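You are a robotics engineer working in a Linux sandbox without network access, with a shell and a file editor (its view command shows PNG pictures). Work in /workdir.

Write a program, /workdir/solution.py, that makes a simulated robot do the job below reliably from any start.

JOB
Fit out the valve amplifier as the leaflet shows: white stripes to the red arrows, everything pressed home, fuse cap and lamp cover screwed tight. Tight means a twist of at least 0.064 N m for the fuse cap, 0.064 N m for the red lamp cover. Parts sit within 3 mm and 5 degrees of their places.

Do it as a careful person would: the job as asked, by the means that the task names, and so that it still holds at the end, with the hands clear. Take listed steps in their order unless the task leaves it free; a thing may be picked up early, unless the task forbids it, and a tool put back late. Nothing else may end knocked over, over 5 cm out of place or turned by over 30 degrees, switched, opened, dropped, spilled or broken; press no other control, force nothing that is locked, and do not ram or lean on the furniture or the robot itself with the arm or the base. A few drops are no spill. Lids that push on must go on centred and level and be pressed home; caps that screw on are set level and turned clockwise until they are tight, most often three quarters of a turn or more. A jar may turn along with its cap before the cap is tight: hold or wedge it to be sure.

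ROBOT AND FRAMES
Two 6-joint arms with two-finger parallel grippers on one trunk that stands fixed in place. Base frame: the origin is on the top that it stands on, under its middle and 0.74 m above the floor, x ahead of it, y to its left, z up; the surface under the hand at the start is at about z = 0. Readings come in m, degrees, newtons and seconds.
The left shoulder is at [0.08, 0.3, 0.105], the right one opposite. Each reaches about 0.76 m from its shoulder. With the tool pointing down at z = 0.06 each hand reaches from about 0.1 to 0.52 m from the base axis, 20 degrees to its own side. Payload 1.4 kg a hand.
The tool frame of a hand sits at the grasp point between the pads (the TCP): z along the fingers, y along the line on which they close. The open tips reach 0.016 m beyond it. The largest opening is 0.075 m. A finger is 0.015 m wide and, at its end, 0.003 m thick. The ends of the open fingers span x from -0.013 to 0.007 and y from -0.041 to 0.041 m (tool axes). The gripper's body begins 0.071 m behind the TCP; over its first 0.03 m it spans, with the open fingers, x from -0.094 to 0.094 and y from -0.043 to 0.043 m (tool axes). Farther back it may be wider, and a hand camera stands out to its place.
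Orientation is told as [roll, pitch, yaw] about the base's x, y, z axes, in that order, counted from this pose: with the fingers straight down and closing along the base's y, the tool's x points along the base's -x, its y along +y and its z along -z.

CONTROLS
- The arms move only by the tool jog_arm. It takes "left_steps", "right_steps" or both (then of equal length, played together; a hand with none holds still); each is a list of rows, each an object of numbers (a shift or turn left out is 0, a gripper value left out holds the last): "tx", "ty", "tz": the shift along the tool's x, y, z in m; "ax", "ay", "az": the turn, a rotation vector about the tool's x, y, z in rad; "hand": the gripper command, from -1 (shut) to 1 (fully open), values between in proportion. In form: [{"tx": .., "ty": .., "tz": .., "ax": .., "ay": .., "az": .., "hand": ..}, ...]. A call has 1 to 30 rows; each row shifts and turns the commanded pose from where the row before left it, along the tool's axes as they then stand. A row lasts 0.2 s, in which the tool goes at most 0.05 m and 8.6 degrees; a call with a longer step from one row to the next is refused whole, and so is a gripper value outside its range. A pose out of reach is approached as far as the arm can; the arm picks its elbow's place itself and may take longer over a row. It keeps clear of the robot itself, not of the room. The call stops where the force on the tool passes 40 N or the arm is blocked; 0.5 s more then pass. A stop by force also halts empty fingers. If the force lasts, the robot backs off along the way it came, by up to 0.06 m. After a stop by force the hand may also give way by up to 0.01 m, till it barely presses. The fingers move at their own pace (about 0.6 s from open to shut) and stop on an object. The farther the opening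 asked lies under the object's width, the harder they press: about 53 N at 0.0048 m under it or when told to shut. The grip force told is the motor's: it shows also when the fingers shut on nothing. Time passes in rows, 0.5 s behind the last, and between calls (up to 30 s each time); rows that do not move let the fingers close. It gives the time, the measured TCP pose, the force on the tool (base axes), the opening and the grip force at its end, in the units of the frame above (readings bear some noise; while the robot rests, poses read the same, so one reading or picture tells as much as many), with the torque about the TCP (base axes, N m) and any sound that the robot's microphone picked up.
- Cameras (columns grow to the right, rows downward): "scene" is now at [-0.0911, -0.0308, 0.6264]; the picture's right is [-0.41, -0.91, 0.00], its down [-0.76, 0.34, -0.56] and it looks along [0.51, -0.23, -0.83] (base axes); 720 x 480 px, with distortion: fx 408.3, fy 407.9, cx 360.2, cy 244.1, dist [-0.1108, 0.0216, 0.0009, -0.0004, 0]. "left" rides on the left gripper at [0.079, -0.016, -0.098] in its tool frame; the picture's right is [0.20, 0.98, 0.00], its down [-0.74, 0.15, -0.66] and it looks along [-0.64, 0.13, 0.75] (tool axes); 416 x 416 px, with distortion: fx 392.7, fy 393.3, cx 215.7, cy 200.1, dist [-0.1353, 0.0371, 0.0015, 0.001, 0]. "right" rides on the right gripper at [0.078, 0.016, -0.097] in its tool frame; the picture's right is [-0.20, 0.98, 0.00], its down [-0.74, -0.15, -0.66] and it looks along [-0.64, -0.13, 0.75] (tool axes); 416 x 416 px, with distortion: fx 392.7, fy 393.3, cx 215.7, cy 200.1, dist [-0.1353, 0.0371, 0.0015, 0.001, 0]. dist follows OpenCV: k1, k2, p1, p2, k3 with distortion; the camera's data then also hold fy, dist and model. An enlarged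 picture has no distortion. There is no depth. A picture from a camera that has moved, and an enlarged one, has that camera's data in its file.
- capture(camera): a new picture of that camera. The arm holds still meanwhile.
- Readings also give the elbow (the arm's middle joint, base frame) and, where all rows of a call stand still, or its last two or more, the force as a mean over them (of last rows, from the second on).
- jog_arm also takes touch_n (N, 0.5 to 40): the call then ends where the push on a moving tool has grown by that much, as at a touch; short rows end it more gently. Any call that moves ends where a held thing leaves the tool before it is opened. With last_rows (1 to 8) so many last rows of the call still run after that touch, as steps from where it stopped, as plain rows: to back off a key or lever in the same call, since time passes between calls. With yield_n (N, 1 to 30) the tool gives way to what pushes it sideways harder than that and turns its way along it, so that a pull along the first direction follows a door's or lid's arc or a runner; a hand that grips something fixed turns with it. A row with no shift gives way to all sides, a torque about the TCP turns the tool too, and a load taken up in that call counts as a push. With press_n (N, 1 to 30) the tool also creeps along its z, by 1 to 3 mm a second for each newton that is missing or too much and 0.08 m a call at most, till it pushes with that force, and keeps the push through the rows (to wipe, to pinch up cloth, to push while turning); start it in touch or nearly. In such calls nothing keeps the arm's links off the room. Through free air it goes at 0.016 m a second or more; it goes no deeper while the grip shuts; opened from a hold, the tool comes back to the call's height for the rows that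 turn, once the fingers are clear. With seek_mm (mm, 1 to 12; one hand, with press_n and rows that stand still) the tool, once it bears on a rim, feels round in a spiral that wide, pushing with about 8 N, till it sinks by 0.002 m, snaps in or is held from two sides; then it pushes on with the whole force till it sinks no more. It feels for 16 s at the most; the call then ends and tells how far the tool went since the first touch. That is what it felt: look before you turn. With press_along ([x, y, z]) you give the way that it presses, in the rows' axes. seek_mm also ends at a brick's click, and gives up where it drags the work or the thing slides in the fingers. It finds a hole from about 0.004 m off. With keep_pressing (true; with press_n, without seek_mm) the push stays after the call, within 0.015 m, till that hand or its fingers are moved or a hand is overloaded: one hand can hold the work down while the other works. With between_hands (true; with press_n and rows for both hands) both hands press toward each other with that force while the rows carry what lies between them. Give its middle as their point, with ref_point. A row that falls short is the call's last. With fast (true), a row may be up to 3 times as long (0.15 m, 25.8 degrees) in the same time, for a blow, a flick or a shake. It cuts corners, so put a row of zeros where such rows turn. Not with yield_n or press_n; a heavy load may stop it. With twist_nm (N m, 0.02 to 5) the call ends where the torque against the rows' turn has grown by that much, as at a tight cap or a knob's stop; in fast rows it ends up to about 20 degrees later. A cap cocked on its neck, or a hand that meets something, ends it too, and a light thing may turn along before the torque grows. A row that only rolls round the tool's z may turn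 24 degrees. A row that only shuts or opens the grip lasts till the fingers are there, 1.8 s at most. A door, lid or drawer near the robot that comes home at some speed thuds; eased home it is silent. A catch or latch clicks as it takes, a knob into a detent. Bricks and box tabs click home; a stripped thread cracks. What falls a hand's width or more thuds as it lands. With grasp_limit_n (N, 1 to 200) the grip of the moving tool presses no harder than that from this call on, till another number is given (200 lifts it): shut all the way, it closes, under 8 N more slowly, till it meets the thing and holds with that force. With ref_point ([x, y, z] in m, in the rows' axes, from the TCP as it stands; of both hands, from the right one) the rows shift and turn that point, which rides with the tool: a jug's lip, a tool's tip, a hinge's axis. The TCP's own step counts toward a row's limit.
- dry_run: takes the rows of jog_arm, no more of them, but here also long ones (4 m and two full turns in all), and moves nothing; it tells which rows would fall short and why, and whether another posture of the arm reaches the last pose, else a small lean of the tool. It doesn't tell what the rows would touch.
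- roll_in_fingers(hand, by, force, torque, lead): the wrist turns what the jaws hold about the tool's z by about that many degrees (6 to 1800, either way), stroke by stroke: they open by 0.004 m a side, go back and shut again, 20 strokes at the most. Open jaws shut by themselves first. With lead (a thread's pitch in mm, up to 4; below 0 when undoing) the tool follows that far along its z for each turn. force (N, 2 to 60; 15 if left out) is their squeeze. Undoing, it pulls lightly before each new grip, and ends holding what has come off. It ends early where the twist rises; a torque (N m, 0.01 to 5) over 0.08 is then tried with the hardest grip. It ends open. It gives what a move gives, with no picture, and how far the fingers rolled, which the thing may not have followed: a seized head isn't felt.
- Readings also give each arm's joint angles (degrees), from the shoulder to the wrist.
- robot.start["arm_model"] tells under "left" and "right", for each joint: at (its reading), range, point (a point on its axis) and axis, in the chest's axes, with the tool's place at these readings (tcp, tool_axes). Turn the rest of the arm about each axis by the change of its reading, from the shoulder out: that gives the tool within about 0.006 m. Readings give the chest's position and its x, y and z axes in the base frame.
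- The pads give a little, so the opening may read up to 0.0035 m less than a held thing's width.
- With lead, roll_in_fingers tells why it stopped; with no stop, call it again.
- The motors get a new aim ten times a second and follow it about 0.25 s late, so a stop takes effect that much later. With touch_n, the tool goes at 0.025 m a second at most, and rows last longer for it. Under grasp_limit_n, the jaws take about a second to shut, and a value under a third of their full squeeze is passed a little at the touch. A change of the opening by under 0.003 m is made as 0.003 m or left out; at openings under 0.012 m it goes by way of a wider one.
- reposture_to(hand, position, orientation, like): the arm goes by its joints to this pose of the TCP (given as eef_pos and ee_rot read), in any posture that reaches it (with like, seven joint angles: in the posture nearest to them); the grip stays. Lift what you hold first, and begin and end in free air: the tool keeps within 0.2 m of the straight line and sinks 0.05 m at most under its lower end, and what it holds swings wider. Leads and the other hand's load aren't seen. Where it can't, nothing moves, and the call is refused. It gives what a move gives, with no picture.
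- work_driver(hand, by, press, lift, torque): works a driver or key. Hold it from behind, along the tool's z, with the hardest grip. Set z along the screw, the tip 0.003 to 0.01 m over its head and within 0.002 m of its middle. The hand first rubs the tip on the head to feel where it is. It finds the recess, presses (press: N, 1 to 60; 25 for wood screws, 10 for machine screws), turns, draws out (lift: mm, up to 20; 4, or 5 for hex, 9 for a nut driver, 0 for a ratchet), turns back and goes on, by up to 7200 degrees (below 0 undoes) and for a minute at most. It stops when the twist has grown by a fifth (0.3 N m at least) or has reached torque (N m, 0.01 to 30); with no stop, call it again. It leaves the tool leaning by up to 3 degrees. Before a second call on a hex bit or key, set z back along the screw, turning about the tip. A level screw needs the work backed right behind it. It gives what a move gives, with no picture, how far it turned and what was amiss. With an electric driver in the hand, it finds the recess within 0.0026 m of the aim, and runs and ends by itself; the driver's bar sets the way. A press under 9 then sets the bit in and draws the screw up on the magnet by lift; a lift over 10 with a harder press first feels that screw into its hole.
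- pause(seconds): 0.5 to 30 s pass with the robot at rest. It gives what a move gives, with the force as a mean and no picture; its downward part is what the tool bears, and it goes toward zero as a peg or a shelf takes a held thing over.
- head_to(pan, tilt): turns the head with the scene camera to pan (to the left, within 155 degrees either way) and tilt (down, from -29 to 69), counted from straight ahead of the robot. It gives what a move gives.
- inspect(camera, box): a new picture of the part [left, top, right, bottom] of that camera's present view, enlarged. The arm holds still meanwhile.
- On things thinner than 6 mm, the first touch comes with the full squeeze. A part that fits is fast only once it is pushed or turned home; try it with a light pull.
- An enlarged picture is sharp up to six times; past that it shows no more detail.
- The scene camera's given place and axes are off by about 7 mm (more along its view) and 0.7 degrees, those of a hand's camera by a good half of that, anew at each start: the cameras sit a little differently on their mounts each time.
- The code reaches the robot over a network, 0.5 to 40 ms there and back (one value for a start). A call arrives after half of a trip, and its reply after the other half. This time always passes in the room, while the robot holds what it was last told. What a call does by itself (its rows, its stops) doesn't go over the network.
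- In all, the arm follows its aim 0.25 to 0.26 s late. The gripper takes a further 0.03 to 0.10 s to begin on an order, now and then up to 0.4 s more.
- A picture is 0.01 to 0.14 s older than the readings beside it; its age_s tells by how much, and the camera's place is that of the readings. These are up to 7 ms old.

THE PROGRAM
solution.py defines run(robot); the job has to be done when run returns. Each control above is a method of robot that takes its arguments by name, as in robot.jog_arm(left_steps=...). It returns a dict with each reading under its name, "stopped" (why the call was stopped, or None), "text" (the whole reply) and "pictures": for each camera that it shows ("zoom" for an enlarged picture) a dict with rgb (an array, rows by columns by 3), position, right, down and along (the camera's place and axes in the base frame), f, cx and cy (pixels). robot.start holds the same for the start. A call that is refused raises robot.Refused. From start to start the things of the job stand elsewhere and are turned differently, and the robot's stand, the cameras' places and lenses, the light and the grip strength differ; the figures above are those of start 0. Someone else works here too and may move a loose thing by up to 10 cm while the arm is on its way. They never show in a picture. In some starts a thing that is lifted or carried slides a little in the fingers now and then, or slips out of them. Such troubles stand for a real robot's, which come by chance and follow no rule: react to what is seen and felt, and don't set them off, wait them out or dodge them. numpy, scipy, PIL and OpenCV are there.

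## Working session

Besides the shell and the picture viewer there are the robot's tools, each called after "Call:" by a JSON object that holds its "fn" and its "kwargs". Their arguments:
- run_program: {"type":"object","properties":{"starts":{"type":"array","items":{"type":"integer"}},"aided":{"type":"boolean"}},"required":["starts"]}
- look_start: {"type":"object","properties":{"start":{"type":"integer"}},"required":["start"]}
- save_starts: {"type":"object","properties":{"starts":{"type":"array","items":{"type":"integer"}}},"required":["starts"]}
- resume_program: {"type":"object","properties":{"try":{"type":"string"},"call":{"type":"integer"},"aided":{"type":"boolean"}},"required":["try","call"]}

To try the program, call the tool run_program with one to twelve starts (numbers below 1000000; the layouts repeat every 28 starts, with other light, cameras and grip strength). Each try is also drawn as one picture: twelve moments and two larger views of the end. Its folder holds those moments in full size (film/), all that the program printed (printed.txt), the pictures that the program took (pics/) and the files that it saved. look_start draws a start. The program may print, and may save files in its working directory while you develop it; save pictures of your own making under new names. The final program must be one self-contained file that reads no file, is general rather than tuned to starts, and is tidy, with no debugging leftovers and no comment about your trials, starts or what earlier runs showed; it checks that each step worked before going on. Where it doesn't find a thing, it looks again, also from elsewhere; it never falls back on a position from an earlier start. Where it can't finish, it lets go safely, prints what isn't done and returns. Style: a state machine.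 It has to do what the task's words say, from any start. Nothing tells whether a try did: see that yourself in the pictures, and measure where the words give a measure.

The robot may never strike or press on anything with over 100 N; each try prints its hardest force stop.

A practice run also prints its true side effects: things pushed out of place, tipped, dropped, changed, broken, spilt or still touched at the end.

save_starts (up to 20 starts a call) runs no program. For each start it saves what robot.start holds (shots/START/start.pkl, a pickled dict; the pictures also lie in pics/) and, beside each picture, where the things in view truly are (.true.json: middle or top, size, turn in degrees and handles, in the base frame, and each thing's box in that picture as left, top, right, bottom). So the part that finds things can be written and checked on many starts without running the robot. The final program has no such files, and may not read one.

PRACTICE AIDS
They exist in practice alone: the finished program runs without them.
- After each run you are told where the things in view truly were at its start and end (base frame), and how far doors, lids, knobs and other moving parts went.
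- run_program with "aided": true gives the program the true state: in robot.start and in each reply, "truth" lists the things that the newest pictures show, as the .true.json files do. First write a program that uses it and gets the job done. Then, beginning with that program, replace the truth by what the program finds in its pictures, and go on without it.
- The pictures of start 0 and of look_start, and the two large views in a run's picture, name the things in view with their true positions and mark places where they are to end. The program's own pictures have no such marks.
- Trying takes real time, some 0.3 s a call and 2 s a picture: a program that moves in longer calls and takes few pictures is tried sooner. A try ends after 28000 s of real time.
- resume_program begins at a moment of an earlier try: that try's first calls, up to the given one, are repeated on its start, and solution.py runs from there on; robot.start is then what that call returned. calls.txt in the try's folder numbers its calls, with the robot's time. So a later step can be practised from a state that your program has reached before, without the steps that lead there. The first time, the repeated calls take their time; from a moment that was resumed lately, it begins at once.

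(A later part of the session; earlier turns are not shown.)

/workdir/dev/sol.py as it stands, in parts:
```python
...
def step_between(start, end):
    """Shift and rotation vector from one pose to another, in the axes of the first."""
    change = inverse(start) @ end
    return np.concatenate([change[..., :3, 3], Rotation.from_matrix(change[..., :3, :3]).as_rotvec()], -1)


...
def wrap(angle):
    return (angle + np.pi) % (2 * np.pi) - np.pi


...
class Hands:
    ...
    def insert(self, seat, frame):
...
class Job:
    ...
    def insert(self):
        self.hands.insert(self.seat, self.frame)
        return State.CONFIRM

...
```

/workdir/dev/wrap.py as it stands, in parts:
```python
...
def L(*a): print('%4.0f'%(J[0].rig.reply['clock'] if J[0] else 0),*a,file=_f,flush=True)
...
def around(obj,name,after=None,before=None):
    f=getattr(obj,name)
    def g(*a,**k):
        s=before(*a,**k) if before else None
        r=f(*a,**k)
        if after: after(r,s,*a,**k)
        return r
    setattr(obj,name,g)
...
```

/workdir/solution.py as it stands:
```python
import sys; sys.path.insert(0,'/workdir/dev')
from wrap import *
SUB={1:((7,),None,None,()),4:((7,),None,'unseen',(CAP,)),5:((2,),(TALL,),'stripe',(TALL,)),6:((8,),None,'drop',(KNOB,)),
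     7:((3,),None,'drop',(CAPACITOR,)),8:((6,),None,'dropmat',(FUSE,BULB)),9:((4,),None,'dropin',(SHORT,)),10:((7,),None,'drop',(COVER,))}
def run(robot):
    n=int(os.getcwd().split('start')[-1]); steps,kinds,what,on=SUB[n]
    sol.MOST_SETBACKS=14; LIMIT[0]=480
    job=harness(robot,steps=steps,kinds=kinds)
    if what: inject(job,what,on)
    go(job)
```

```bash
cd /workdir; cat dev/w_all.py; cat build.sh; cat dev/wrap.py | cut -c1-260
```

```text
import sys; sys.path.insert(0,'/workdir/dev')
from wrap import *
SUB={17:(8,)}
def run(robot):
    n=int(os.getcwd().split('start')[-1])
    sol.MOST_SETBACKS=12 if n in SUB else 25; LIMIT[0]=420 if n in SUB else 2700
    go(harness(robot,steps=SUB.get(n)))
#!/bin/bash
# build.sh            -> pure solution.py ;  build.sh dev/xxx.py -> dev wrapper as solution.py
cd /workdir; cat src/*.py > dev/sol.py
if [ -n "$1" ]; then cp $1 solution.py; else cp dev/sol.py solution.py; fi
"""Dev harness: logs states, saves annotated pictures and a record of looks."""
import sys,time,pickle,warnings,traceback,os; sys.path.insert(0,'/workdir/dev'); warnings.simplefilter('ignore')
import sol
from sol import *
np.set_printoptions(precision=1,suppress=True,linewidth=220)
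_f=open('log.txt','w'); _t=time.time(); J=[None]; TR=[[]]; TC=[None]; N=[0]; LIMIT=[1500]
def L(*a): print('%4.0f'%(J[0].rig.reply['clock'] if J[0] else 0),*a,file=_f,flush=True)
def extra(r): return ' | '.join(l for l in r['text'].split('\n') if not l.startswith(('left_','right_','chest','head','clock','left joints','right joints','truth')))
def around(obj,name,after=None,before=None):
    f=getattr(obj,name)
    def g(*a,**k):
        s=before(*a,**k) if before else None
        r=f(*a,**k)
        if after: after(r,s,*a,**k)
        return r
    setattr(obj,name,g)
def ch(p): return apply(inverse(J[0].bench.chassis),p)*1000
def truth_of(part):
    if TC[0] is None or J[0].bench is None: return None
    G=J[0].bench.chassis@inverse(TC[0]); T=[(apply(G,t['centre']),t) for t in TR[0] if t['name']==part.kind.name and 'centre' in t]
    if not T: return None
    c,t=min(T,key=lambda e:np.linalg.norm(e[0]-part.middle)); return c,wrap(t.get('yaw',0)*DEG+heading(G[:3,0])),t.get('tilt')
def vs(part):
    t=truth_of(part)
    return '' if t is None else 'err %s tyaw %.0f/%.0f ttilt %s'%((part.middle-t[0])*1000,t[1]/DEG,heading(part.frame[:3,0 if part.stands else 2])/DEG,t[2])
def line(im,p,pts,col,closed=False):
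    px=p.project(pts)
    if px.min()>-3000: cv2.polylines(im,[np.round((px*2+.5)*16).astype(np.int32)],closed,col,1,cv2.LINE_AA,4)
def outline(im,p,kind,frame,col):
    for h in (0,kind.length) if not kind.stripe else (.002,.014,.033,kind.length):
        line(im,p,apply(frame,kind.radius_at(h)*circle(24)+h*UP),col,True)
    if kind.stripe: line(im,p,apply(frame,[(.0143,0,.012),(.0143,0,.016)]),(0,0,255))
def shot(tag,sight,part,**k):
    N[0]+=1; p=sight.picture; im=cv2.resize(p.rgb[...,::-1].copy(),None,fx=2,fy=2,interpolation=cv2.INTER_CUBIC)
    outline(im,p,part.kind,part.frame,(0,255,0)); cv2.putText(im,'%d %s %s'%(N[0],tag,part.kind.name),(5,22),0,.7,(0,255,255),2)
    os.makedirs('m',exist_ok=True); cv2.imwrite('m/%03d.jpg'%N[0],im); rig=J[0].rig; B=J[0].bench
    d=dict(p.__dict__); d['rgb']=cv2.imencode('.png',p.rgb)[1]
    pickle.dump(dict(tag=tag,pic=d,kind=part.kind.name,frame=part.frame,truth=truth_of(part),gains=J[0].eyes.gains[p.camera],joints={s:rig.joints(s) for s in SIDES},width={s:rig.width(s) for s in SIDES},
      chassis=B.chassis,rack=B.rack,tray=B.tray,leaflet=B.leaflet,parts=[(q.kind.name,q.frame,q.quality,q.fitted) for q in B.parts if q is not part],**k),open('m/%03d.pkl'%N[0],'wb'))
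    return '#%d'%N[0]
def harness(robot,steps=None,kinds=None):
    job=Job(robot); J[0]=job; rig=job.rig
    if steps:
        for s in job.seats: s.done=s.step not in steps or bool(kinds and s.kind not in kinds)
    FO=lambda side:np.array(rig.reply[side+'_contact_force'])
    def jogged(side,joints,*a,**k): Q['jog']=np.reshape(joints,(-1,6))
    around(rig,'jog',before=jogged)
    def called(r,s,control,**k):
        if 'truth' in r and control in('capture','inspect'):
            TR[0]=r['truth']
            for t in r['truth']:
                if t['name']=='amplifier chassis': TC[0]=flat_pose(*t['centre'][:2],(t['yaw']+90)*DEG)@pose(place=(-.0045,.002,0))
        if r.get('stopped') or 'heard' in r['text'] or 'out of reach' in r['text']: L('   !',control,extra(r)[:300])
        if 'out of reach' in r['text'] and control=='jog_arm': L('     rows',np.round(Q['jog'][::3]/DEG).astype(int).tolist())
    around(rig,'call',called)
    for st in State:
        if st is State.DONE: continue
        def make(st,f):
            def g():
                t=time.process_time()
                if rig.reply['clock']>LIMIT[0] and st is State.CHOOSE: L('TIME LIMIT'); return State.FINISH
                if rig.reply['clock']>LIMIT[0]+150: raise RuntimeError('time limit')
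                try: r=f()
                except Trouble as e: L('TROUBLE in',st.value,':',e); raise
                B=job.bench; x=''
                if st in(State.SURVEY,State.SEARCH): x=str([(k.name,int(B.missing(k))) for k in KINDS if B.missing(k)])+' unseen %d'%len(job.eyes.unseen)
                if st is State.CHOOSE and r is State.APPROACH: x='=== %s at %s stands %d may_seat %d cost %.1f %s'%(job.part.kind.name,ch(job.part.middle),job.part.stands,job.may_seat,job.pick.cost,job.pick.side)
                if st is State.CARRY: x='-> %s %s'%('SEAT' if isinstance(job.place,Seat) else 'hole' if isinstance(job.place,Hole) else 'stand' if job.frame[2,2]>.8 else 'lay',ch(job.frame[:3,3]))+' toolz %s'%(rig.tool(job.arms.side)[:3,2]*100)
                L(st.value,'cpu %.1f'%(time.process_time()-t),x); return r
            return g
        setattr(job,st.value,make(st,getattr(job,st.value)))
    def refitted(r,s,sight,bench,part,*a):
        if sight.picture.camera!='scene' and part is job.part: L('   check',shot('check',sight,part,prior=s),'q %.2f'%r,'moved',(part.frame[:3,3]-s[:3,3])*1000,'stripe',int(part.stripe_seen),'or',int(part.oriented),vs(part))
    around(sol,'refit',refitted,lambda sight,bench,part,*a:part.frame.copy())
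    Q={}
    _fs=sol.find_stripe
    def held(r,s,sight,part,tool):
        Q.update(held=r)
        if r<.5*part.kind.least: L('   MISTAKEN',shot('hand',sight,part,prior=part.frame,level=None),'q %.2f'%r,vs(part))
    around(sol,'fit_held',held); around(sol,'find_stripe',lambda r,s,*a:Q.update(stripe=r))
    around(Eyes,'register',lambda r,s,*a:Q.update(reg=r))
    around(Eyes,'give_up',lambda r,s,e,part:L('   GIVE UP',part.kind.name,ch(part.middle)))
    around(rig.calibration,'take_in_level',lambda r,s,p,point,level:L('   level %.1f'%((point[2]-level)*1000),'->',(apply(r,point)-point)*1000))
    def looked(r,s,eyes,target=None,level=None):
        part=eyes.arms.held; d=step_between(s,eyes.arms.grip)
        L('   inhand',shot('hand',r,part,prior=rig.tool(eyes.arms.side)@s,level=level),'q %.2f'%Q['held'],'reg',Q['reg'],'stripe',int(Q.get('stripe',0)),'d',d[:3]*1000,d[3:]/DEG,'foot',ch(part.frame[:3,3]),vs(part))
    around(Eyes,'look_in_hand',looked,lambda eyes,*a,**k:eyes.arms.grip.copy())
    around(Eyes,'find_holder',lambda r,s,eyes,sight,kind,place:L('   holder',ch(r),'d',(r-place)*1000))
    around(sol,'rack_holes',lambda r,s,*a:Q.update(holes=len(r[0])))
    def racked(r,s,eyes,sight,doubt):
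        B=job.bench; c=sight.picture.camera; d=(sight.picture.frame@inverse(s[1]))
        L('   rack',c,'n',Q['holes'],r,'el %.0f'%(np.arcsin(-sight.picture.frame[2,2])/DEG),'d',(B.rack[:2,3]-s[0][:2,3])*1000,'%.1f'%(heading((inverse(s[0])@B.rack)[:3,0])/DEG),'cam moved',(apply(d,B.rack[:3,3])-B.rack[:3,3])*1000,Rotation.from_matrix(d[:3,:3
    around(Eyes,'find_rack',racked,lambda eyes,sight,doubt:(job.bench.rack.copy(),sight.picture.frame.copy()))
    around(rig,'push',lambda r,s,side,point,force:L('   push',force,'foot',ch(apply(rig.tool(side),point)),'F',FO(side)))
    around(sol,'pinched',None,lambda *a:sys._getframe(2).f_code.co_name=='take' and L('   take w %.1f'%(rig.width(job.pick.side)*1000),'miss',(rig.tool(job.pick.side)-job.pick.tool)[:3,3]*1000,'F',FO(job.pick.side),'toolz',job.pick.tool[:3,2]*100,'lean %.0f'%(
    around(Hands,'settle_at',lambda r,s,h,tool,*a:rig.reply['clock']-s>2.4 and L('   settled in %.1f s'%(rig.reply['clock']-s),(rig.tool(job.arms.side)-tool)[:3,3]*1000),lambda *a:rig.reply['clock'])
    around(sol,'fit_near',lambda r,s,sight,*a:Q.update(near=r,sight=sight))
    def confirmed(r,s,eyes,part):
        f,m=Q['near']; x=''; p=Part(part.kind,f.copy())
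        if part.kind.stripe: x='stripe %d %.1f'%(_fs(Q['sight'],p),wrap(heading(p.frame[:3,0])-heading(job.bench.chassis[:3,0])-np.pi)/DEG)
        t=truth_of(part)
        if t and part.kind.stripe: x+=' TRUEYAW %.1f'%(wrap(t[1]-heading(job.bench.chassis[:3,0]))/DEG)
        L('   CONFIRM',shot('confirm',Q['sight'],p,prior=part.frame),part.kind.name,'q %.2f'%m,'d',(f[:3,3]-part.frame[:3,3])*1000,'tilt %.1f'%(np.arccos(f[2,2])/DEG),vs(part),x)
    around(Eyes,'find_seated',confirmed)
    foot=lambda:ch(apply(rig.tool(job.arms.side),job.arms.grip[:3,3]))
    around(Hands,'slide_in',lambda r,s,h,place,frame,way:L('   slide',way,'->',r,'foot',foot(),'aim',ch(frame[:3,3])))
    around(Hands,'lower_in',lambda r,s,h,place,frame:L('   lower ->',r,'foot',foot(),'aim',ch(frame[:3,3])))
    around(Hands,'touch_rim',lambda r,s,h,place,frame:L('   touch_rim ->',r,'foot',foot(),'aim',ch(frame[:3,3])))
    around(Hands,'stir',None,lambda h,frame,height,radius:L('   stir %.1f from'%(radius*1000),foot(),'F',FO(job.arms.side)))
    around(Descent,'hover_at',lambda r,s,d,*a:L('   hover miss',d.miss()*1000))
    around(rig,'twist',lambda r,s,side:L('   twist %.2f'%r,'w %.1f'%(rig.width(side)*1000),'z %.1f'%(rig.tool(side)[2,3]*1000),'F',FO(side)))
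    around(rig,'would_reach',lambda r,s,side,tool:r or L('   would not reach',side,own_arm_gaps(side,joints_for(side,tool))*1000))
    return job
def go(job):
    try: job.run()
    except Exception: L(traceback.format_exc()); print('CRASH')
    L('END real %.0f cpu %.0f'%(time.time()-_t,time.process_time()))
def inject(job,what,kinds):
    """practice-only faults: what in unseen/stripe/drop/dropmat/dropin"""
    left={k:2 if what=='unseen' else 1 for k in kinds}; rig=job.rig
    def due():
        if job.part and left.get(job.part.kind,0)>0: left[job.part.kind]-=1; L('INJECT',what); return True
    def drop():
        s=job.arms.side; rig.set_fingers(s,rig.width(s)+.012); rig.call('pause',seconds=1); rig.glide(s,shifted(rig.tool(s),.03*UP)); rig.set_fingers(s,0)
    if what in('unseen','stripe'):
        f=Eyes.find_seated
        def g(e,part):
            r=f(e,part)
            if what=='unseen': return None if due() else r
            if r and r.stripe_seen and rig.latches()>0 and due(): r.frame=r.frame@spun(6*DEG)
            return r
        Eyes.find_seated=g
    elif what=='dropin': around(Hands,'press_home',None,lambda *a:due() and (drop(),job.hands.make_sure_of_hold()))
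    elif what=='drop': around(Hands,'insert',None,lambda *a:due() and drop())
    elif what=='dropmat': around(job,'carry',None,lambda *a:due() and (drop(),job.hands.make_sure_of_hold()))
```

```bash
cd /workdir; python3 - <<'EOF'
s=open('dev/wrap.py').read()
s=s.replace("    around(Eyes,'give_up',","    around(Bench,'push_chassis',None,lambda b,c:L('   CHASSIS PUSHED',step_between(b.chassis,c)*1000))\n    around(Eyes,'give_up',")
open('dev/wrap.py','w').write(s)
s=open('dev/w_all.py').read().replace('SUB={17:(8,)}','SUB={}').replace('2700','3300'); open('dev/w_all.py','w').write(s)
EOF
./build.sh dev/w_all.py; python3 -c "
import sys; sys.path.insert(0,'dev'); import sol; print('ok')"; cp -r src bak/src_1815; df -h /workdir | tail -1
```

```text
ok
/dev/vda        252G  6.9G   75G   9% /
```

Call:
{"fn": "run_program", "kwargs": {"starts": [31,33,37,39,40,43,46,50], "aided": true}}

```text
start 31: the program ran to its end; ended at 2637 s after 1885 calls; force stops 0; side effects: none; picture: runs/040_start31/film.png
truly, at the start (base frame, m): tall valve middle [0.106, 0.072, 0.015], turned -155.0 degrees; tall valve middle [0.482, -0.093, 0.018], turned -125.0 degrees; rectifier valve middle [0.099, -0.116, 0.017], turned -66.0 degrees; blue capacitor middle [0.467, -0.244, 0.016], turned 149.0 degrees; blue capacitor middle [0.293, 0.099, 0.017], turned -101.0 degrees; short valve middle [0.204, -0.108, 0.014], turned -11.0 degrees; short valve middle [0.191, -0.36, 0.014], turned -99.0 degrees; short valve middle [0.611, 0.027, 0.014], turned 152.0 degrees; valve shield middle [0.466, -0.567, 0.026], turned -160.0 degrees; valve shield middle [0.608, -0.597, 0.018], turned -132.0 degrees; valve shield middle [0.06, -0.503, 0.018], turned 128.0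 degrees; fuse cap middle [0.211, -0.724, 0.009], turned 178.0 degrees; cream knob middle [0.525, -0.541, 0.009], turned -136.0 degrees; cream knob middle [0.442, -0.614, 0.017], turned 119.0 degrees; cream knob middle [0.4, -0.648, 0.017], turned -3.0 degrees; red t-shirt middle [0.44, 0.229, 0.028], its own corners (two of the hem, then the upper outer ends) [[0.377, 0.247, 0.002], [0.406, 0.16, 0.002], [0.436, 0.133, 0.001], [0.396, 0.311, 0.001]], the middle of its top edge [0.539, 0.208, 0.002], 20% lying open
truly, at the end (base frame, m): tall valve middle [0.403, -0.244, 0.095], turned -90.0 degrees; tall valve middle [0.403, -0.182, 0.095], turned -89.0 degrees; rectifier valve middle [0.403, -0.31, 0.1], turned -90.0 degrees; blue capacitor middle [0.339, -0.34, 0.086], turned -89.0 degrees; blue capacitor middle [0.339, -0.402, 0.086], turned -90.0 degrees; short valve middle [0.339, -0.142, 0.083], turned -91.0 degrees; short valve middle [0.339, -0.266, 0.083], turned -91.0 degrees; short valve middle [0.339, -0.204, 0.083], turned -91.0 degrees; valve shield middle [0.339, -0.204, 0.09], turned 55.0 degrees; valve shield middle [0.339, -0.266, 0.09], turned -6.0 degrees; valve shield middle [0.339, -0.142, 0.09], turned -102.0 degrees; fuse cap middle [0.278, -0.359, 0.087], turned -147.0 degrees; red lamp cover middle [0.277, -0.426, 0.076], turned 98.0 degrees; cream knob middle [0.441, -0.613, 0.017], turned 119.0 degrees; cream knob middle [0.114, -0.375, 0.009], turned -25.0 degrees; cream knob middle [0.4, -0.647, 0.017], turned -3.0 degrees
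set_down: the tall valve does not go in
set_down: the tall valve does not go in
set_down: the tall valve does not go in
insert: the valve shield has loosened what is under it
look_again: the fuse cap does not show in its seat
approach: no fuse cap shows where it was expected
approach: no fuse cap shows where it was expected
approach: the fuse cap does not show from above the hold
approach: the fuse cap does not show from above the hold
approach: no fuse cap shows where it was expected
Not done: step 7, a fuse cap.
Not done: step 8, a cream knob.
Not done: step 8, a cream knob.
Not done: step 8, a cream knob.
Not done: step 8, a cream knob.

start 33: the program ran to its end; ended at 1943 s after 1416 calls; force stops 0; side effects: none; picture: runs/040_start33/film.png
truly, at the start (base frame, m): pilot bulb middle [0.286, -0.493, 0.021], turned -128.0 degrees; tall valve middle [0.425, 0.078, 0.017], turned 157.0 degrees; tall valve middle [0.164, 0.035, 0.015], turned -37.0 degrees; rectifier valve middle [0.122, -0.035, 0.017], turned -109.0 degrees; blue capacitor middle [0.025, 0.109, 0.017], turned 66.0 degrees; blue capacitor middle [0.521, 0.143, 0.017], turned 162.0 degrees; short valve middle [0.43, -0.094, 0.014], turned 165.0 degrees; short valve middle [0.133, 0.219, 0.014], turned 1.0 degrees; short valve middle [0.145, -0.178, 0.014], turned 89.0 degrees; valve shield middle [0.05, -0.154, 0.018], turned -47.0 degrees; valve shield middle [0.528, -0.408, 0.018], turned -93.0 degrees; valve shield middle [0.433, -0.235, 0.018], turned 59.0 degrees; red lamp cover middle [0.284, -0.392, 0.017], turned 103.0 degrees; cream knob middle [0.26, -0.599, 0.009], turned -32.0 degrees; cream knob middle [0.336, -0.45, 0.017], turned 179.0 degrees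; cream knob middle [0.378, -0.573, 0.009], turned -67.0 degrees
truly, at the end (base frame, m): tall valve middle [0.353, -0.094, 0.095], turned -91.0 degrees; tall valve middle [0.353, -0.032, 0.095], turned -90.0 degrees; rectifier valve middle [0.353, -0.16, 0.1], turned -92.0 degrees; blue capacitor middle [0.289, -0.252, 0.086], turned -91.0 degrees; blue capacitor middle [0.289, -0.19, 0.086], turned -92.0 degrees; short valve middle [0.289, 0.008, 0.083], turned -89.0 degrees; short valve middle [0.289, -0.116, 0.083], turned -89.0 degrees; short valve middle [0.289, -0.054, 0.083], turned -92.0 degrees; valve shield middle [0.289, 0.008, 0.09], turned -73.0 degrees; valve shield middle [0.289, -0.054, 0.09], turned -2.0 degrees; valve shield middle [0.289, -0.116, 0.09], turned -68.0 degrees; fuse cap middle [0.227, -0.214, 0.084], turned 16.0 degrees; red lamp cover middle [0.227, -0.276, 0.076], turned 84.0 degrees; cream knob middle [0.227, -0.134, 0.068], turned 74.0 degrees; cream knob middle [0.227, -0.03, 0.068], turned -133.0 degrees; cream knob middle [0.227, -0.082, 0.068], turned 39.0 degrees

start 37: the program ran to its end; ended at 2988 s after 2250 calls; force stops 0; side effects: none; picture: runs/040_start37/film.png
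truly, at the start (base frame, m): pilot bulb middle [0.204, -0.451, 0.013], turned -40.0 degrees; tall valve middle [0.157, 0.105, 0.015], turned -64.0 degrees; tall valve middle [0.215, -0.051, 0.015], turned -37.0 degrees; rectifier valve middle [0.391, 0.141, 0.063], turned -90.0 degrees; blue capacitor middle [0.502, 0.074, 0.017], turned 174.0 degrees; blue capacitor middle [0.47, 0.202, 0.017], turned -90.0 degrees; short valve middle [0.216, -0.116, 0.014], turned -12.0 degrees; short valve middle [0.088, -0.063, 0.014], turned 120.0 degrees; short valve middle [0.553, 0.141, 0.014], turned 88.0 degrees; valve shield middle [0.375, -0.453, 0.026], turned -65.0 degrees; valve shield middle [0.255, -0.612, 0.018], turned 108.0 degrees; valve shield middle [0.613, -0.49, 0.018], turned 109.0 degrees; fuse cap middle [0.191, -0.267, 0.009], turned 89.0 degrees; red lamp cover middle [0.22, -0.193, 0.009], turned 111.0 degrees; cream knob middle [0.145, -0.216, 0.009], turned -39.0 degrees; cream knob middle [0.471, -0.592, 0.009], turned -14.0 degrees
truly, at the end (base frame, m): tall valve middle [0.403, -0.082, 0.095], turned -91.0 degrees; tall valve middle [0.403, -0.144, 0.095], turned -92.0 degrees; rectifier valve middle [0.403, -0.21, 0.1], turned -90.0 degrees; blue capacitor middle [0.339, -0.302, 0.086], turned -89.0 degrees; blue capacitor middle [0.339, -0.24, 0.086], turned -89.0 degrees; short valve middle [0.339, -0.104, 0.083], turned -89.0 degrees; short valve middle [0.339, -0.042, 0.083], turned -90.0 degrees; short valve middle [0.339, -0.166, 0.083], turned -85.0 degrees; valve shield middle [0.339, -0.104, 0.09], turned -48.0 degrees; valve shield middle [0.339, -0.166, 0.09], turned 9.0 degrees; valve shield middle [0.339, -0.042, 0.09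], turned -98.0 degrees; fuse cap middle [0.277, -0.264, 0.084], turned 115.0 degrees; red lamp cover middle [0.277, -0.326, 0.076], turned 99.0 degrees; cream knob middle [0.277, -0.132, 0.068], turned 67.0 degrees; cream knob middle [0.277, -0.08, 0.068], turned 34.0 degrees; cream knob middle [0.277, -0.184, 0.068], turned -113.0 degrees
approach: there is no hold on the blue capacitor
carry: the left arm has stopped: stopped in row 1 (left hand): the held thing left the tool; the commanded pose is now the measured one
insert: the valve shield has loosened what is under it
insert: the valve shield has loosened what is under it
insert: the valve shield has loosened what is under it
insert: the valve shield has loosened what is under it
insert: the valve shield has loosened what is under it
insert: the valve shield has loosened what is under it
grasp: the fingers did not close on the white fuse
set_down: a pose is out of the right arm's reach
recover: a pose is out of the right arm's reach
insert: the cream knob does not go in
insert: the cream knob does not go in
insert: the cream knob does not go in
approach: the cream knob does not show from above the hold
approach: no cream knob shows where it was expected
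approach: no cream knob shows where it was expected
approach: no cream knob shows where it was expected
approach: no cream knob shows where it was expected
approach: the cream knob does not show from above the hold
approach: no cream knob shows where it was expected
approach: no cream knob shows where it was expected
Not done: step 8, a cream knob.

start 39: the program ran to its end; ended at 2753 s after 2015 calls; force stops 0; side effects: none; picture: runs/040_start39/film.png
truly, at the start (base frame, m): white fuse middle [0.268, -0.438, 0.024], turned -90.0 degrees; tall valve middle [0.207, 0.048, 0.015], turned -10.0 degrees; tall valve middle [0.113, 0.064, 0.015], turned -149.0 degrees; rectifier valve middle [0.611, 0.119, 0.017], turned 131.0 degrees; blue capacitor middle [0.505, 0.053, 0.017], turned 137.0 degrees; blue capacitor middle [0.265, 0.204, 0.017], turned -116.0 degrees; short valve middle [0.155, -0.137, 0.014], turned 16.0 degrees; short valve middle [0.267, 0.141, 0.046], turned -90.0 degrees; short valve middle [0.176, -0.063, 0.014], turned -102.0 degrees; valve shield middle [0.217, -0.294, 0.018], turned -166.0 degrees; valve shield middle [0.568, -0.481, 0.018], turned -129.0 degrees; valve shield middle [0.42, -0.624, 0.018], turned -115.0 degrees; fuse cap middle [0.35, -0.589, 0.009], turned -100.0 degrees; red lamp cover middle [0.249, -0.497, 0.017], turned -82.0 degrees; cream knob middle [0.184, -0.41, 0.009], turned -122.0 degrees; cream knob middle [0.551, -0.436, 0.009], turned 180.0 degrees
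truly, at the end (base frame, m): tall valve middle [0.403, -0.082, 0.095], turned -90.0 degrees; tall valve middle [0.403, -0.144, 0.095], turned -90.0 degrees; rectifier valve middle [0.403, -0.21, 0.1], turned -91.0 degrees; blue capacitor middle [0.339, -0.24, 0.086], turned -89.0 degrees; blue capacitor middle [0.339, -0.302, 0.086], turned -90.0 degrees; short valve middle [0.339, -0.166, 0.083], turned -91.0 degrees; short valve middle [0.339, -0.042, 0.083], turned -90.0 degrees; short valve middle [0.339, -0.104, 0.083], turned -89.0 degrees; valve shield middle [0.339, -0.042, 0.09], turned -111.0 degrees; valve shield middle [0.339, -0.104, 0.09], turned 163.0 degrees; valve shield middle [0.339, -0.166, 0.09], turned -119.0 degrees; fuse cap middle [0.277, -0.264, 0.084], turned -71.0 degrees; red lamp cover middle [0.277, -0.326, 0.076], turned 66.0 degrees; cream knob middle [0.277, -0.028, 0.068], turned 130.0 degrees; cream knob middle [0.277, -0.132, 0.068], turned -151.0 degrees; cream knob middle [0.277, -0.08, 0.068], turned -97.0 degrees
grasp: a pose is out of the left arm's reach
approach: the rectifier valve does not show from above the hold
grasp: a pose is out of the left arm's reach
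grasp: the right arm has stopped: stopped in row 3 (right hand): the held thing left the tool; the commanded pose is now the measured one

start 40: the program ran to its end; ended at 1824 s after 1345 calls; force stops 0; side effects: none; picture: runs/040_start40/film.png
truly, at the start (base frame, m): white fuse middle [0.268, -0.338, 0.024], turned -90.0 degrees; pilot bulb middle [0.112, -0.088, 0.013], turned -76.0 degrees; tall valve middle [0.272, 0.299, 0.015], turned 99.0 degrees; tall valve middle [0.471, 0.009, 0.015], turned 176.0 degrees; rectifier valve middle [0.159, 0.008, 0.017], turned 20.0 degrees; blue capacitor middle [0.41, 0.298, 0.017], turned 93.0 degrees; blue capacitor middle [0.453, 0.241, 0.049], turned -90.0 degrees; short valve middle [0.532, 0.254, 0.014], turned -50.0 degrees; short valve middle [0.154, 0.243, 0.014], turned -133.0 degrees; short valve middle [0.329, 0.179, 0.046], turned -90.0 degrees; valve shield middle [0.586, -0.387, 0.018], turned -172.0 degrees; valve shield middle [0.227, -0.547, 0.018], turned 97.0 degrees; valve shield middle [0.468, -0.509, 0.018], turned -105.0 degrees; fuse cap middle [0.326, -0.345, 0.017], turned -152.0 degrees; red lamp cover middle [0.191, -0.228, 0.009], turned -95.0 degrees; cream knob middle [0.124, -0.167, 0.009], turned -97.0 degrees
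truly, at the end (base frame, m): tall valve middle [0.402, -0.044, 0.095], turned -93.0 degrees; tall valve middle [0.403, 0.018, 0.095], turned -90.0 degrees; rectifier valve middle [0.403, -0.11, 0.1], turned -90.0 degrees; blue capacitor middle [0.339, -0.202, 0.086], turned -89.0 degrees; blue capacitor middle [0.339, -0.14, 0.086], turned -90.0 degrees; short valve middle [0.339, -0.004, 0.083], turned -90.0 degrees; short valve middle [0.339, -0.066, 0.083], turned -92.0 degrees; short valve middle [0.339, 0.058, 0.083], turned -91.0 degrees; valve shield middle [0.339, -0.004, 0.09], turned 150.0 degrees; valve shield middle [0.339, -0.066, 0.09], turned -21.0 degrees; valve shield middle [0.339, 0.058, 0.09], turned 98.0 degrees; fuse cap middle [0.277, -0.164, 0.084], turned 178.0 degrees; red lamp cover middle [0.277, -0.226, 0.076], turned -172.0 degrees; cream knob middle [0.277, -0.032, 0.068], turned 130.0 degrees; cream knob middle [0.277, 0.072, 0.068], turned 22.0 degrees; cream knob middle [0.277, -0.084, 0.068], turned -25.0 degrees
set_down: a pose is out of the left arm's reach

start 43: the program ran to its end; ended at 1765 s after 1315 calls; force stops 0; side effects: none; picture: runs/040_start43/film.png
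truly, at the start (base frame, m): white fuse middle [0.268, -0.438, 0.024], turned -90.0 degrees; pilot bulb middle [0.345, -0.416, 0.021], turned -47.0 degrees; tall valve middle [0.179, 0.013, 0.015], turned 119.0 degrees; tall valve middle [0.184, -0.086, 0.015], turned 125.0 degrees; rectifier valve middle [0.389, 0.16, 0.063], turned -91.0 degrees; blue capacitor middle [0.595, 0.2, 0.017], turned 28.0 degrees; blue capacitor middle [0.451, 0.159, 0.049], turned -91.0 degrees; short valve middle [0.175, -0.246, 0.014], turned -138.0 degrees; short valve middle [0.086, 0.077, 0.014], turned 174.0 degrees; short valve middle [0.555, 0.083, 0.014], turned 122.0 degrees; valve shield middle [0.561, -0.506, 0.018], turned 82.0 degrees; valve shield middle [0.124, -0.591, 0.018], turned 130.0 degrees; valve shield middle [0.313, -0.534, 0.025], turned 30.0 degrees; fuse cap middle [0.241, -0.483, 0.017], turned -2.0 degrees; red lamp cover middle [0.102, -0.478, 0.009], turned -21.0 degrees; cream knob middle [0.255, -0.633, 0.009], turned -132.0 degrees
truly, at the end (base frame, m): tall valve middle [0.403, -0.082, 0.095], turned -91.0 degrees; tall valve middle [0.403, -0.144, 0.095], turned -90.0 degrees; rectifier valve middle [0.403, -0.21, 0.1], turned -90.0 degrees; blue capacitor middle [0.339, -0.302, 0.086], turned -90.0 degrees; blue capacitor middle [0.339, -0.24, 0.086], turned -89.0 degrees; short valve middle [0.339, -0.166, 0.083], turned -90.0 degrees; short valve middle [0.339, -0.042, 0.083], turned -90.0 degrees; short valve middle [0.339, -0.104, 0.083], turned -89.0 degrees; valve shield middle [0.339, -0.042, 0.09], turned -58.0 degrees; valve shield middle [0.339, -0.166, 0.09], turned -109.0 degrees; valve shield middle [0.339, -0.104, 0.09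], turned -105.0 degrees; fuse cap middle [0.277, -0.264, 0.084], turned 14.0 degrees; red lamp cover middle [0.277, -0.326, 0.076], turned 55.0 degrees; cream knob middle [0.277, -0.132, 0.068], turned -11.0 degrees; cream knob middle [0.277, -0.028, 0.068], turned -111.0 degrees; cream knob middle [0.277, -0.184, 0.068], turned 132.0 degrees
approach: the blue capacitor does not show from above the hold
grasp: the fingers did not close on the white fuse
set_down: a pose is out of the right arm's reach
approach: the cream knob does not show from above the hold
approach: no cream knob shows where it was expected

start 46: the program ran to its end; ended at 1336 s after 884 calls; force stops 0; side effects: none; picture: runs/040_start46/film.png
truly, at the start (base frame, m): white fuse middle [0.231, -0.524, 0.024], turned -92.0 degrees; tall valve middle [0.478, -0.088, 0.015], turned 139.0 degrees; tall valve middle [0.489, -0.195, 0.015], turned -31.0 degrees; rectifier valve middle [0.127, -0.012, 0.017], turned 65.0 degrees; blue capacitor middle [0.163, -0.163, 0.017], turned -151.0 degrees; blue capacitor middle [0.282, 0.109, 0.017], turned -140.0 degrees; short valve middle [0.19, -0.348, 0.014], turned -94.0 degrees; short valve middle [0.267, 0.041, 0.046], turned -90.0 degrees; short valve middle [0.193, 0.103, 0.014], turned -113.0 degrees; valve shield middle [0.154, -0.429, 0.018], turned -64.0 degrees; valve shield middle [0.5, -0.741, 0.018], turned -74.0 degrees; valve shield middle [0.348, -0.547, 0.026], turned 177.0 degrees; fuse cap middle [0.517, -0.53, 0.009], turned -34.0 degrees; red lamp cover middle [0.32, -0.654, 0.008], turned -75.0 degrees; cream knob middle [0.602, -0.54, 0.009], turned -127.0 degrees; cream knob middle [0.464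, -0.584, 0.01], turned 73.0 degrees
truly, at the end (base frame, m): white fuse middle [0.231, -0.524, 0.024], turned -92.0 degrees; pilot bulb middle [0.283, -0.725, 0.013], turned -175.0 degrees; tall valve middle [0.403, -0.244, 0.095], turned -91.0 degrees; tall valve middle [0.403, -0.182, 0.095], turned -91.0 degrees; rectifier valve middle [0.403, -0.31, 0.1], turned -89.0 degrees; blue capacitor middle [0.339, -0.34, 0.086], turned -89.0 degrees; blue capacitor middle [0.339, -0.402, 0.086], turned -89.0 degrees; short valve middle [0.339, -0.266, 0.083], turned -91.0 degrees; short valve middle [0.339, -0.142, 0.083], turned -89.0 degrees; short valve middle [0.339, -0.204, 0.083], turned -90.0 degrees; valve shield middle [0.339, -0.142, 0.09], turned 116.0 degrees; valve shield middle [0.5, -0.741, 0.018], turned -74.0 degrees; valve shield middle [0.339, -0.204, 0.09], turned 172.0 degrees; red lamp cover middle [0.32, -0.654, 0.008], turned -75.0 degrees; cream knob middle [0.602, -0.54, 0.009], turned -127.0 degrees; cream knob middle [0.464, -0.584, 0.01], turned 73.0 degrees
approach: no tall valve shows where it was expected
approach: no tall valve shows where it was expected
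approach: no free route
insert: the valve shield has loosened what is under it
Not done: step 5, a valve shield.
Not done: step 6, a white fuse.
Not done: step 6, a pilot bulb.
Not done: step 7, a fuse cap.
Not done: step 7, a red lamp cover.
Not done: step 8, a cream knob.
Not done: step 8, a cream knob.
Not done: step 8, a cream knob.
Not done: step 8, a cream knob.

start 50: the program ran to its end; ended at 2187 s after 1549 calls; force stops 0; side effects: none; picture: runs/040_start50/film.png
truly, at the start (base frame, m): white fuse middle [0.268, -0.538, 0.024], turned -90.0 degrees; pilot bulb middle [0.421, -0.547, 0.021], turned 130.0 degrees; tall valve middle [0.045, -0.116, 0.015], turned -132.0 degrees; tall valve middle [0.559, 0.086, 0.015], turned -116.0 degrees; rectifier valve middle [0.17, 0.087, 0.017], turned -167.0 degrees; blue capacitor middle [0.314, 0.144, 0.017], turned 70.0 degrees; blue capacitor middle [0.525, 0.001, 0.017], turned -98.0 degrees; short valve middle [0.202, -0.343, 0.014], turned 149.0 degrees; short valve middle [0.184, -0.085, 0.014], turned 32.0 degrees; short valve middle [0.183, -0.189, 0.014], turned 112.0 degrees; valve shield middle [0.4, -0.593, 0.026], turned -33.0 degrees; valve shield middle [0.414, -0.722, 0.018], turned -107.0 degrees; valve shield middle [0.541, -0.54, 0.018], turned -122.0 degrees; fuse cap middle [0.554, -0.608, 0.009], turned 165.0 degrees; red lamp cover middle [0.616, -0.568, 0.009], turned 102.0 degrees; cream knob middle [0.3, -0.662, 0.009], turned -13.0 degrees
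truly, at the end (base frame, m): tall valve middle [0.403, -0.244, 0.095], turned -90.0 degrees; tall valve middle [0.403, -0.182, 0.095], turned -91.0 degrees; rectifier valve middle [0.403, -0.31, 0.1], turned -90.0 degrees; blue capacitor middle [0.339, -0.34, 0.086], turned -88.0 degrees; blue capacitor middle [0.339, -0.402, 0.086], turned -91.0 degrees; short valve middle [0.339, -0.266, 0.083], turned -91.0 degrees; short valve middle [0.339, -0.204, 0.083], turned -91.0 degrees; short valve middle [0.339, -0.142, 0.083], turned -89.0 degrees; valve shield middle [0.339, -0.142, 0.09], turned -150.0 degrees; valve shield middle [0.339, -0.266, 0.09], turned -17.0 degrees; valve shield middle [0.339, -0.204, 0.09], turned -4.0 degrees; fuse cap middle [0.277, -0.364, 0.084], turned 141.0 degrees; red lamp cover middle [0.277, -0.426, 0.076], turned -174.0 degrees; cream knob middle [0.277, -0.128, 0.068], turned 57.0 degrees; cream knob middle [0.277, -0.18, 0.068], turned 48.0 degrees; cream knob middle [0.277, -0.284, 0.068], turned 129.0 degrees
set_down: a pose is out of the right arm's reach
look_again: the fuse cap does not show in its seat
```

```bash
cd /workdir; for s in 31 33 37 39 40 43 46 50; do echo "$s $(tail -1 runs/040_start$s/log.txt) $(grep -c PUSHED runs/040_start$s/log.txt)"; done; grep -n "TROUBLE\|===" runs/040_start31/log.txt | cut -c1-150
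```

```text
31 2637 END real 3331 cpu 470 0
33 1943 END real 2586 cpu 282 0
37 2988 END real 4205 cpu 361 0
39 2752 END real 3431 cpu 465 0
40 1824 END real 2558 cpu 285 0
43 1764 END real 2365 cpu 257 0
46 1336 END real 1739 cpu 285 0
50 2187 END real 2870 cpu 309 0
20: 133 choose cpu 0.9 === blue capacitor at [126.3  35.1  17.7] stands 0 may_seat 0 cost 3.6 right
32: 162 choose cpu 0.9 === tall valve at [-237.5  344.7   15.4] stands 0 may_seat 1 cost 2.9 left
78: 257 TROUBLE in set_down : the tall valve does not go in
117: 334 TROUBLE in set_down : the tall valve does not go in
126: 351 choose cpu 1.0 === tall valve at [-67.8 459.3  16. ] stands 0 may_seat 1 cost 2.1 left
170: 456 TROUBLE in set_down : the tall valve does not go in
185: 487 choose cpu 0.9 === tall valve at [-76.  268.1  58. ] stands 1 may_seat 1 cost 0.3 right
205: 524 choose cpu 0.8 === tall valve at [-80.1 267.1  58. ] stands 1 may_seat 1 cost 0.2 right
237: 566 choose cpu 0.6 === rectifier valve at [-242.4  160.7   17. ] stands 0 may_seat 1 cost 3.5 right
249: 591 choose cpu 0.6 === rectifier valve at [-193.6 -394.6   17.5] stands 0 may_seat 1 cost 2.1 right
266: 630 choose cpu 0.7 === rectifier valve at [-79.8 266.   64. ] stands 1 may_seat 1 cost 1.8 right
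282: 658 choose cpu 0.8 === rectifier valve at [-79.6 266.   64. ] stands 1 may_seat 1 cost 0.5 right
298: 690 choose cpu 0.7 === rectifier valve at [-79.3 266.   64. ] stands 1 may_seat 1 cost 0.5 right
337: 758 choose cpu 0.8 === tall valve at [138.9 182.5  15.4] stands 0 may_seat 1 cost 3.9 right
348: 781 choose cpu 0.8 === tall valve at [-165.6  381.5   16. ] stands 0 may_seat 1 cost 2.2 left
392: 895 choose cpu 0.9 === tall valve at [-78.8 264.   58. ] stands 1 may_seat 1 cost 0.5 right
411: 928 choose cpu 0.9 === tall valve at [-19.9 267.2  58. ] stands 1 may_seat 1 cost 0.4 right
441: 973 choose cpu 3.5 === blue capacitor at [-220.7 -320.4   17. ] stands 0 may_seat 1 cost 2.2 right
461:1018 choose cpu 4.2 === blue capacitor at [-81.4 271.1  49. ] stands 1 may_seat 1 cost 0.5 right
481:1048 choose cpu 2.7 === blue capacitor at [-49.9 377.2  18.5] stands 0 may_seat 1 cost 9.4 left
494:1082 choose cpu 0.7 === blue capacitor at [-165.6  381.5   17. ] stands 0 may_seat 1 cost 2.0 left
520:1138 choose cpu 0.6 === blue capacitor at [-81.7 269.   49. ] stands 1 may_seat 1 cost 0.4 right
539:1165 choose cpu 6.7 === short valve at [-136.7  168.8   13.8] stands 0 may_seat 1 cost 3.1 right
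556:1203 choose cpu 7.3 === short valve at [-87.7 274.2  46. ] stands 1 may_seat 1 cost 1.7 right
572:1239 choose cpu 6.9 === short valve at [-85.6 273.3  46. ] stands 1 may_seat 1 cost 0.5 right
592:1272 choose cpu 6.4 === short valve at [268.8 306.7  14.8] stands 0 may_seat 1 cost 9.2 right
605:1305 choose cpu 4.3 === short valve at [-142.8  457.2   14.1] stands 0 may_seat 1 cost 2.3 left
622:1349 choose cpu 4.2 === short valve at [-82.7 272.8  46. ] stands 1 may_seat 1 cost 0.5 right
641:1388 choose cpu 4.9 === short valve at [-86.4 273.7  46. ] stands 1 may_seat 1 cost 0.4 right
661:1418 choose cpu 4.0 === short valve at [-149.2  -83.6   13.4] stands 0 may_seat 1 cost 9.5 right
674:1447 choose cpu 1.2 === short valve at [-220.7 -320.4   14.1] stands 0 may_seat 1 cost 2.5 right
694:1486 choose cpu 1.1 === short valve at [-85.9 273.4  46. ] stands 1 may_seat 1 cost 0.6 right
715:1519 choose cpu 5.2 === valve shield at [-281.1 -224.4   17.5] stands 0 may_seat 1 cost 2.0 right
727:1553 choose cpu 5.1 === valve shield at [-190.6  380.8   35. ] stands 1 may_seat 1 cost 0.5 right
748:1605 choose cpu 3.4 === valve shield at [ 124.2 -290.1   24.8] stands 0 may_seat 1 cost 3.5 right
762:1633 choose cpu 3.8 === valve shield at [-142.8  457.2   17.5] stands 0 may_seat 1 cost 2.0 left
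776:1666 choose cpu 3.3 === valve shield at [-159.9  181.6   35. ] stands 1 may_seat 1 cost 0.6 right
795:1718 TROUBLE in insert : the valve shield has loosened what is under it
812:1764 choose cpu 2.2 === valve shield at [ 268.2 -317.8   16.4] stands 0 may_seat 1 cost 9.2 right
824:1795 choose cpu 1.3 === valve shield at [-142.8  457.2   17.5] stands 0 may_seat 1 cost 2.0 left
836:1822 choose cpu 1.4 === valve shield at [-212.8  280.1   35. ] stands 1 may_seat 1 cost 0.7 right
859:1880 choose cpu 0.3 === white fuse at [ -81.7 -271.1   23. ] stands 1 may_seat 1 cost 0.8 right
882:1921 choose cpu 0.7 === pilot bulb at [ -16.4 -447.5   12.7] stands 1 may_seat 1 cost 1.6 right
907:1966 choose cpu 1.5 === fuse cap at [-130.9 -449.9    8.1] stands 1 may_seat 1 cost 2.4 right
919:1991 choose cpu 1.4 === fuse cap at [-157.1   81.6    9. ] stands 1 may_seat 1 cost 0.6 right
943:2034 TROUBLE in look_again : the fuse cap does not show in its seat
959:2074 choose cpu 4.1 === fuse cap at [ -51.5 -172.4   65.5] stands 0 may_seat 0 cost 9.7 right
962:2081 TROUBLE in approach : no fuse cap shows where it was expected
967:2091 choose cpu 1.6 === fuse cap at [-65.4 -72.1  64.5] stands 1 may_seat 1 cost 1.0 right
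970:2096 TROUBLE in approach : no fuse cap shows where it was expected
982:2125 choose cpu 1.5 === red lamp cover at [-188.3 -211.6    9. ] stands 0 may_seat 1 cost 4.8 right
995:2150 choose cpu 1.5 === red lamp cover at [-172.9 -244.     9.8] stands 0 may_seat 1 cost 2.7 right
1009:2179 choose cpu 1.5 === red lamp cover at [-52.2 302.7  34.5] stands 1 may_seat 1 cost 0.4 right
1059:2338 choose cpu 3.8 === fuse cap at [ -78.9 -170.1   65.6] stands 0 may_seat 1 cost 9.6 right
1063:2357 TROUBLE in approach : the fuse cap does not show from above the hold
1066:2357 choose cpu 3.4 === fuse cap at [ -78.  -169.6   65.2] stands 0 may_seat 1 cost 9.6 right
1069:2368 TROUBLE in approach : the fuse cap does not show from above the hold
1074:2372 choose cpu 1.3 === fuse cap at [ -80.8 -177.3   65.5] stands 0 may_seat 1 cost 9.2 right
1077:2377 TROUBLE in approach : no fuse cap shows where it was expected
```

```bash
cd /workdir; sed -n 919,981p runs/040_start31/log.txt | grep -v "hover miss" | cut -c1-170; sed -n 1077,1100p runs/040_start31/log.txt | cut -c1-120
```

```text
1991 choose cpu 1.4 === fuse cap at [-157.1   81.6    9. ] stands 1 may_seat 1 cost 0.6 right
1994    check #216 q 0.67 moved [ 1.1  5.1 -0.3] stripe 0 or 1 err [ 0.4 -0.3 -0.3] tyaw -109/-105 ttilt 0
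1994    level -0.3 -> [-0.  -0.   0.2]
1994 approach cpu 0.3 
1999    settled in 3.8 s [0.5 0.5 0.6]
2000    take w 18.8 miss [0.4 0.5 0.5] F [-2.   0.   0.7] toolz [ 13.8  -3.6 -99. ] lean 8
2001    inhand #217 q 0.74 reg 8 stripe 1 d [ 0.1 -0.8  0.5] [-0.6  0.1 -0. ] foot [-159.   90.   34.] err [ 0.6 -0.9  0. ] tyaw -109/-105 ttilt 1
2001 grasp cpu 0.3 
2004 carry cpu 0.3 -> SEAT [-63.7 -86.   78. ] toolz [  9.5 -11.8 -98.8]
2004    inhand #218 q 0.68 reg 0 stripe 1 d [-0.5 -0.5  0.2] [-0.2  0.2 -0. ] foot [-60.2 -83.6 112.8] err [ 1.2 -1.6 -1.2] tyaw -141/-137 ttilt 1
2004    holder [-63.4 -86.   55.5] d [ 0.3 -0.   0. ]
2005    inhand #219 q 0.68 reg 0 stripe 1 d [0.6 0.3 0.2] [-0.  -0.1  0. ] foot [-60.9 -84.  112.2] err [ 0.6 -2.  -1.8] tyaw -141/-137 ttilt 0
2005    holder [-63.6 -87.1  55.5] d [-0.2 -1.1  0. ]
2006    inhand #220 q 0.67 reg 0 stripe 1 d [-0.   0.1 -0.1] [-0.   0.1 -0. ] foot [-60.9 -84.4 112.1] err [ 1.5 -2.4 -1.9] tyaw -141/-137 ttilt 0
2006    holder [-63.5 -87.   55.5] d [0.1 0.1 0. ]
2021    stir 3.1 from [-63.5 -86.3  79.5] F [1.3 1.1 4.5]
2029    push 8.0 foot [-64.  -83.6  79.5] F [ 0.6 -0.8  6.1]
2029    lower -> True foot [-64.  -83.6  79.5] aim [-63.5 -87.   78. ]
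2032 insert cpu 1.2 
2032    CONFIRM #221 fuse cap q 0.18 d [ 1.2  0.7 -1.1] tilt 0.1 err [-1.2 -6.   0. ] tyaw -149/-137 ttilt 27 
2032 confirm cpu 0.3 
2034    CONFIRM #222 fuse cap q 0.18 d [ 0.8  0.4 -1.2] tilt 1.1 err [-1.2 -6.   0. ] tyaw -149/-137 ttilt 27 
2034 TROUBLE in look_again : the fuse cap does not show in its seat
2034    GIVE UP fuse cap [-63.5 -87.   87. ]
2034 recover cpu 0.0 
2037 search cpu 1.0 [('fuse cap', 1)] unseen 466
2040 search cpu 1.0 [('fuse cap', 1)] unseen 368
2042 search cpu 0.8 [('fuse cap', 1)] unseen 325
2049 search cpu 0.4 [('fuse cap', 1)] unseen 311
2051 search cpu 0.3 [('fuse cap', 1)] unseen 280
2053 search cpu 1.7 [('fuse cap', 1)] unseen 259
2057 search cpu 0.5 [('fuse cap', 1)] unseen 190
2059    GIVE UP fuse cap [-60.2 -69.7  65. ]
2059 search cpu 3.7 [('fuse cap', 1)] unseen 248
2069 search cpu 1.4 [] unseen 198
2069 search cpu 0.0 [] unseen 198
2069 choose cpu 0.0 
2074 check_chassis cpu 0.2 
2074 choose cpu 4.1 === fuse cap at [ -51.5 -172.4   65.5] stands 0 may_seat 0 cost 9.7 right
2081    check #223 q 0.28 moved [0. 0. 0.] stripe 0 or 0 err [  8.4 -91.7 -21.5] tyaw -149/178 ttilt 27
2081    GIVE UP fuse cap [ -51.5 -172.4   65.5]
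2081 TROUBLE in approach : no fuse cap shows where it was expected
2081 recover cpu 0.0 
2090 search cpu 0.6 [('fuse cap', 1)] unseen 209
2091 search cpu 0.9 [] unseen 189
2091 search cpu 0.0 [] unseen 189
2091 choose cpu 1.6 === fuse cap at [-65.4 -72.1  64.5] stands 1 may_seat 1 cost 1.0 right
2096    check #224 q 0.29 moved [0. 0. 0.] stripe 0 or 1 err [ -2.7   9.  -22.5] tyaw -149/180 ttilt 27
2096    GIVE UP fuse cap [-65.4 -72.1  64.5]
2096 TROUBLE in approach : no fuse cap shows where it was expected
2096 recover cpu 0.0 
2104    GIVE UP fuse cap [ -45.4 -104.3   63.7]
2104 search cpu 1.9 [('fuse cap', 1)] unseen 288
2112 search cpu 2.0 [('fuse cap', 1)] unseen 211
2115    GIVE UP red lamp cover [-188.  -211.     8.6]
2115 search cpu 1.1 [('red lamp cover', 1), ('fuse cap', 1)] unseen 327
2118 search cpu 0.7 [('fuse cap', 1)] unseen 222
2120 search cpu 0.4 [('fuse cap', 1)] unseen 188
2120 search cpu 0.4 [('fuse cap', 1)] unseen 90
2120 choose cpu 0.0 
2125 check_chassis cpu 0.2 
2377 TROUBLE in approach : no fuse cap shows where it was expected
2377 recover cpu 0.0 
2380 search cpu 0.4 [('fuse cap', 1)] unseen 905
2383 search cpu 0.4 [('fuse cap', 1)] unseen 776
2385 search cpu 0.4 [('fuse cap', 1)] unseen 686
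2387 search cpu 1.5 [('fuse cap', 1)] unseen 610
2390 search cpu 0.3 [('fuse cap', 1)] unseen 551
2393 search cpu 0.3 [('fuse cap', 1)] unseen 493
2395 search cpu 0.3 [('fuse cap', 1)] unseen 442
2397 search cpu 1.2 [('fuse cap', 1)] unseen 388
2404 search cpu 0.3 [('fuse cap', 1)] unseen 372
2407 search cpu 1.6 [('fuse cap', 1)] unseen 345
2412 search cpu 0.5 [('fuse cap', 1)] unseen 254
2418 search cpu 0.4 [('fuse cap', 1)] unseen 238
2420 search cpu 0.5 [('fuse cap', 1)] unseen 189
2423 search cpu 0.7 [('fuse cap', 1)] unseen 170
2425 search cpu 1.9 [('fuse cap', 1)] unseen 97
2425 search cpu 0.0 [('fuse cap', 1)] unseen 97
2425 choose cpu 0.0 
2430 check_chassis cpu 0.2 
2439    rack scene n 8 True el 56 d [3.4 0.4] -0.0 cam moved [0.8 0.2 1. ] [ 0.  -0.1 -0. ]
2439 survey cpu 18.7 [('fuse cap', 1)] unseen 1180
2459 search cpu 2.9 [('fuse cap', 1)] unseen 1075
2464 search cpu 0.5 [('fuse cap', 1)] unseen 922
```

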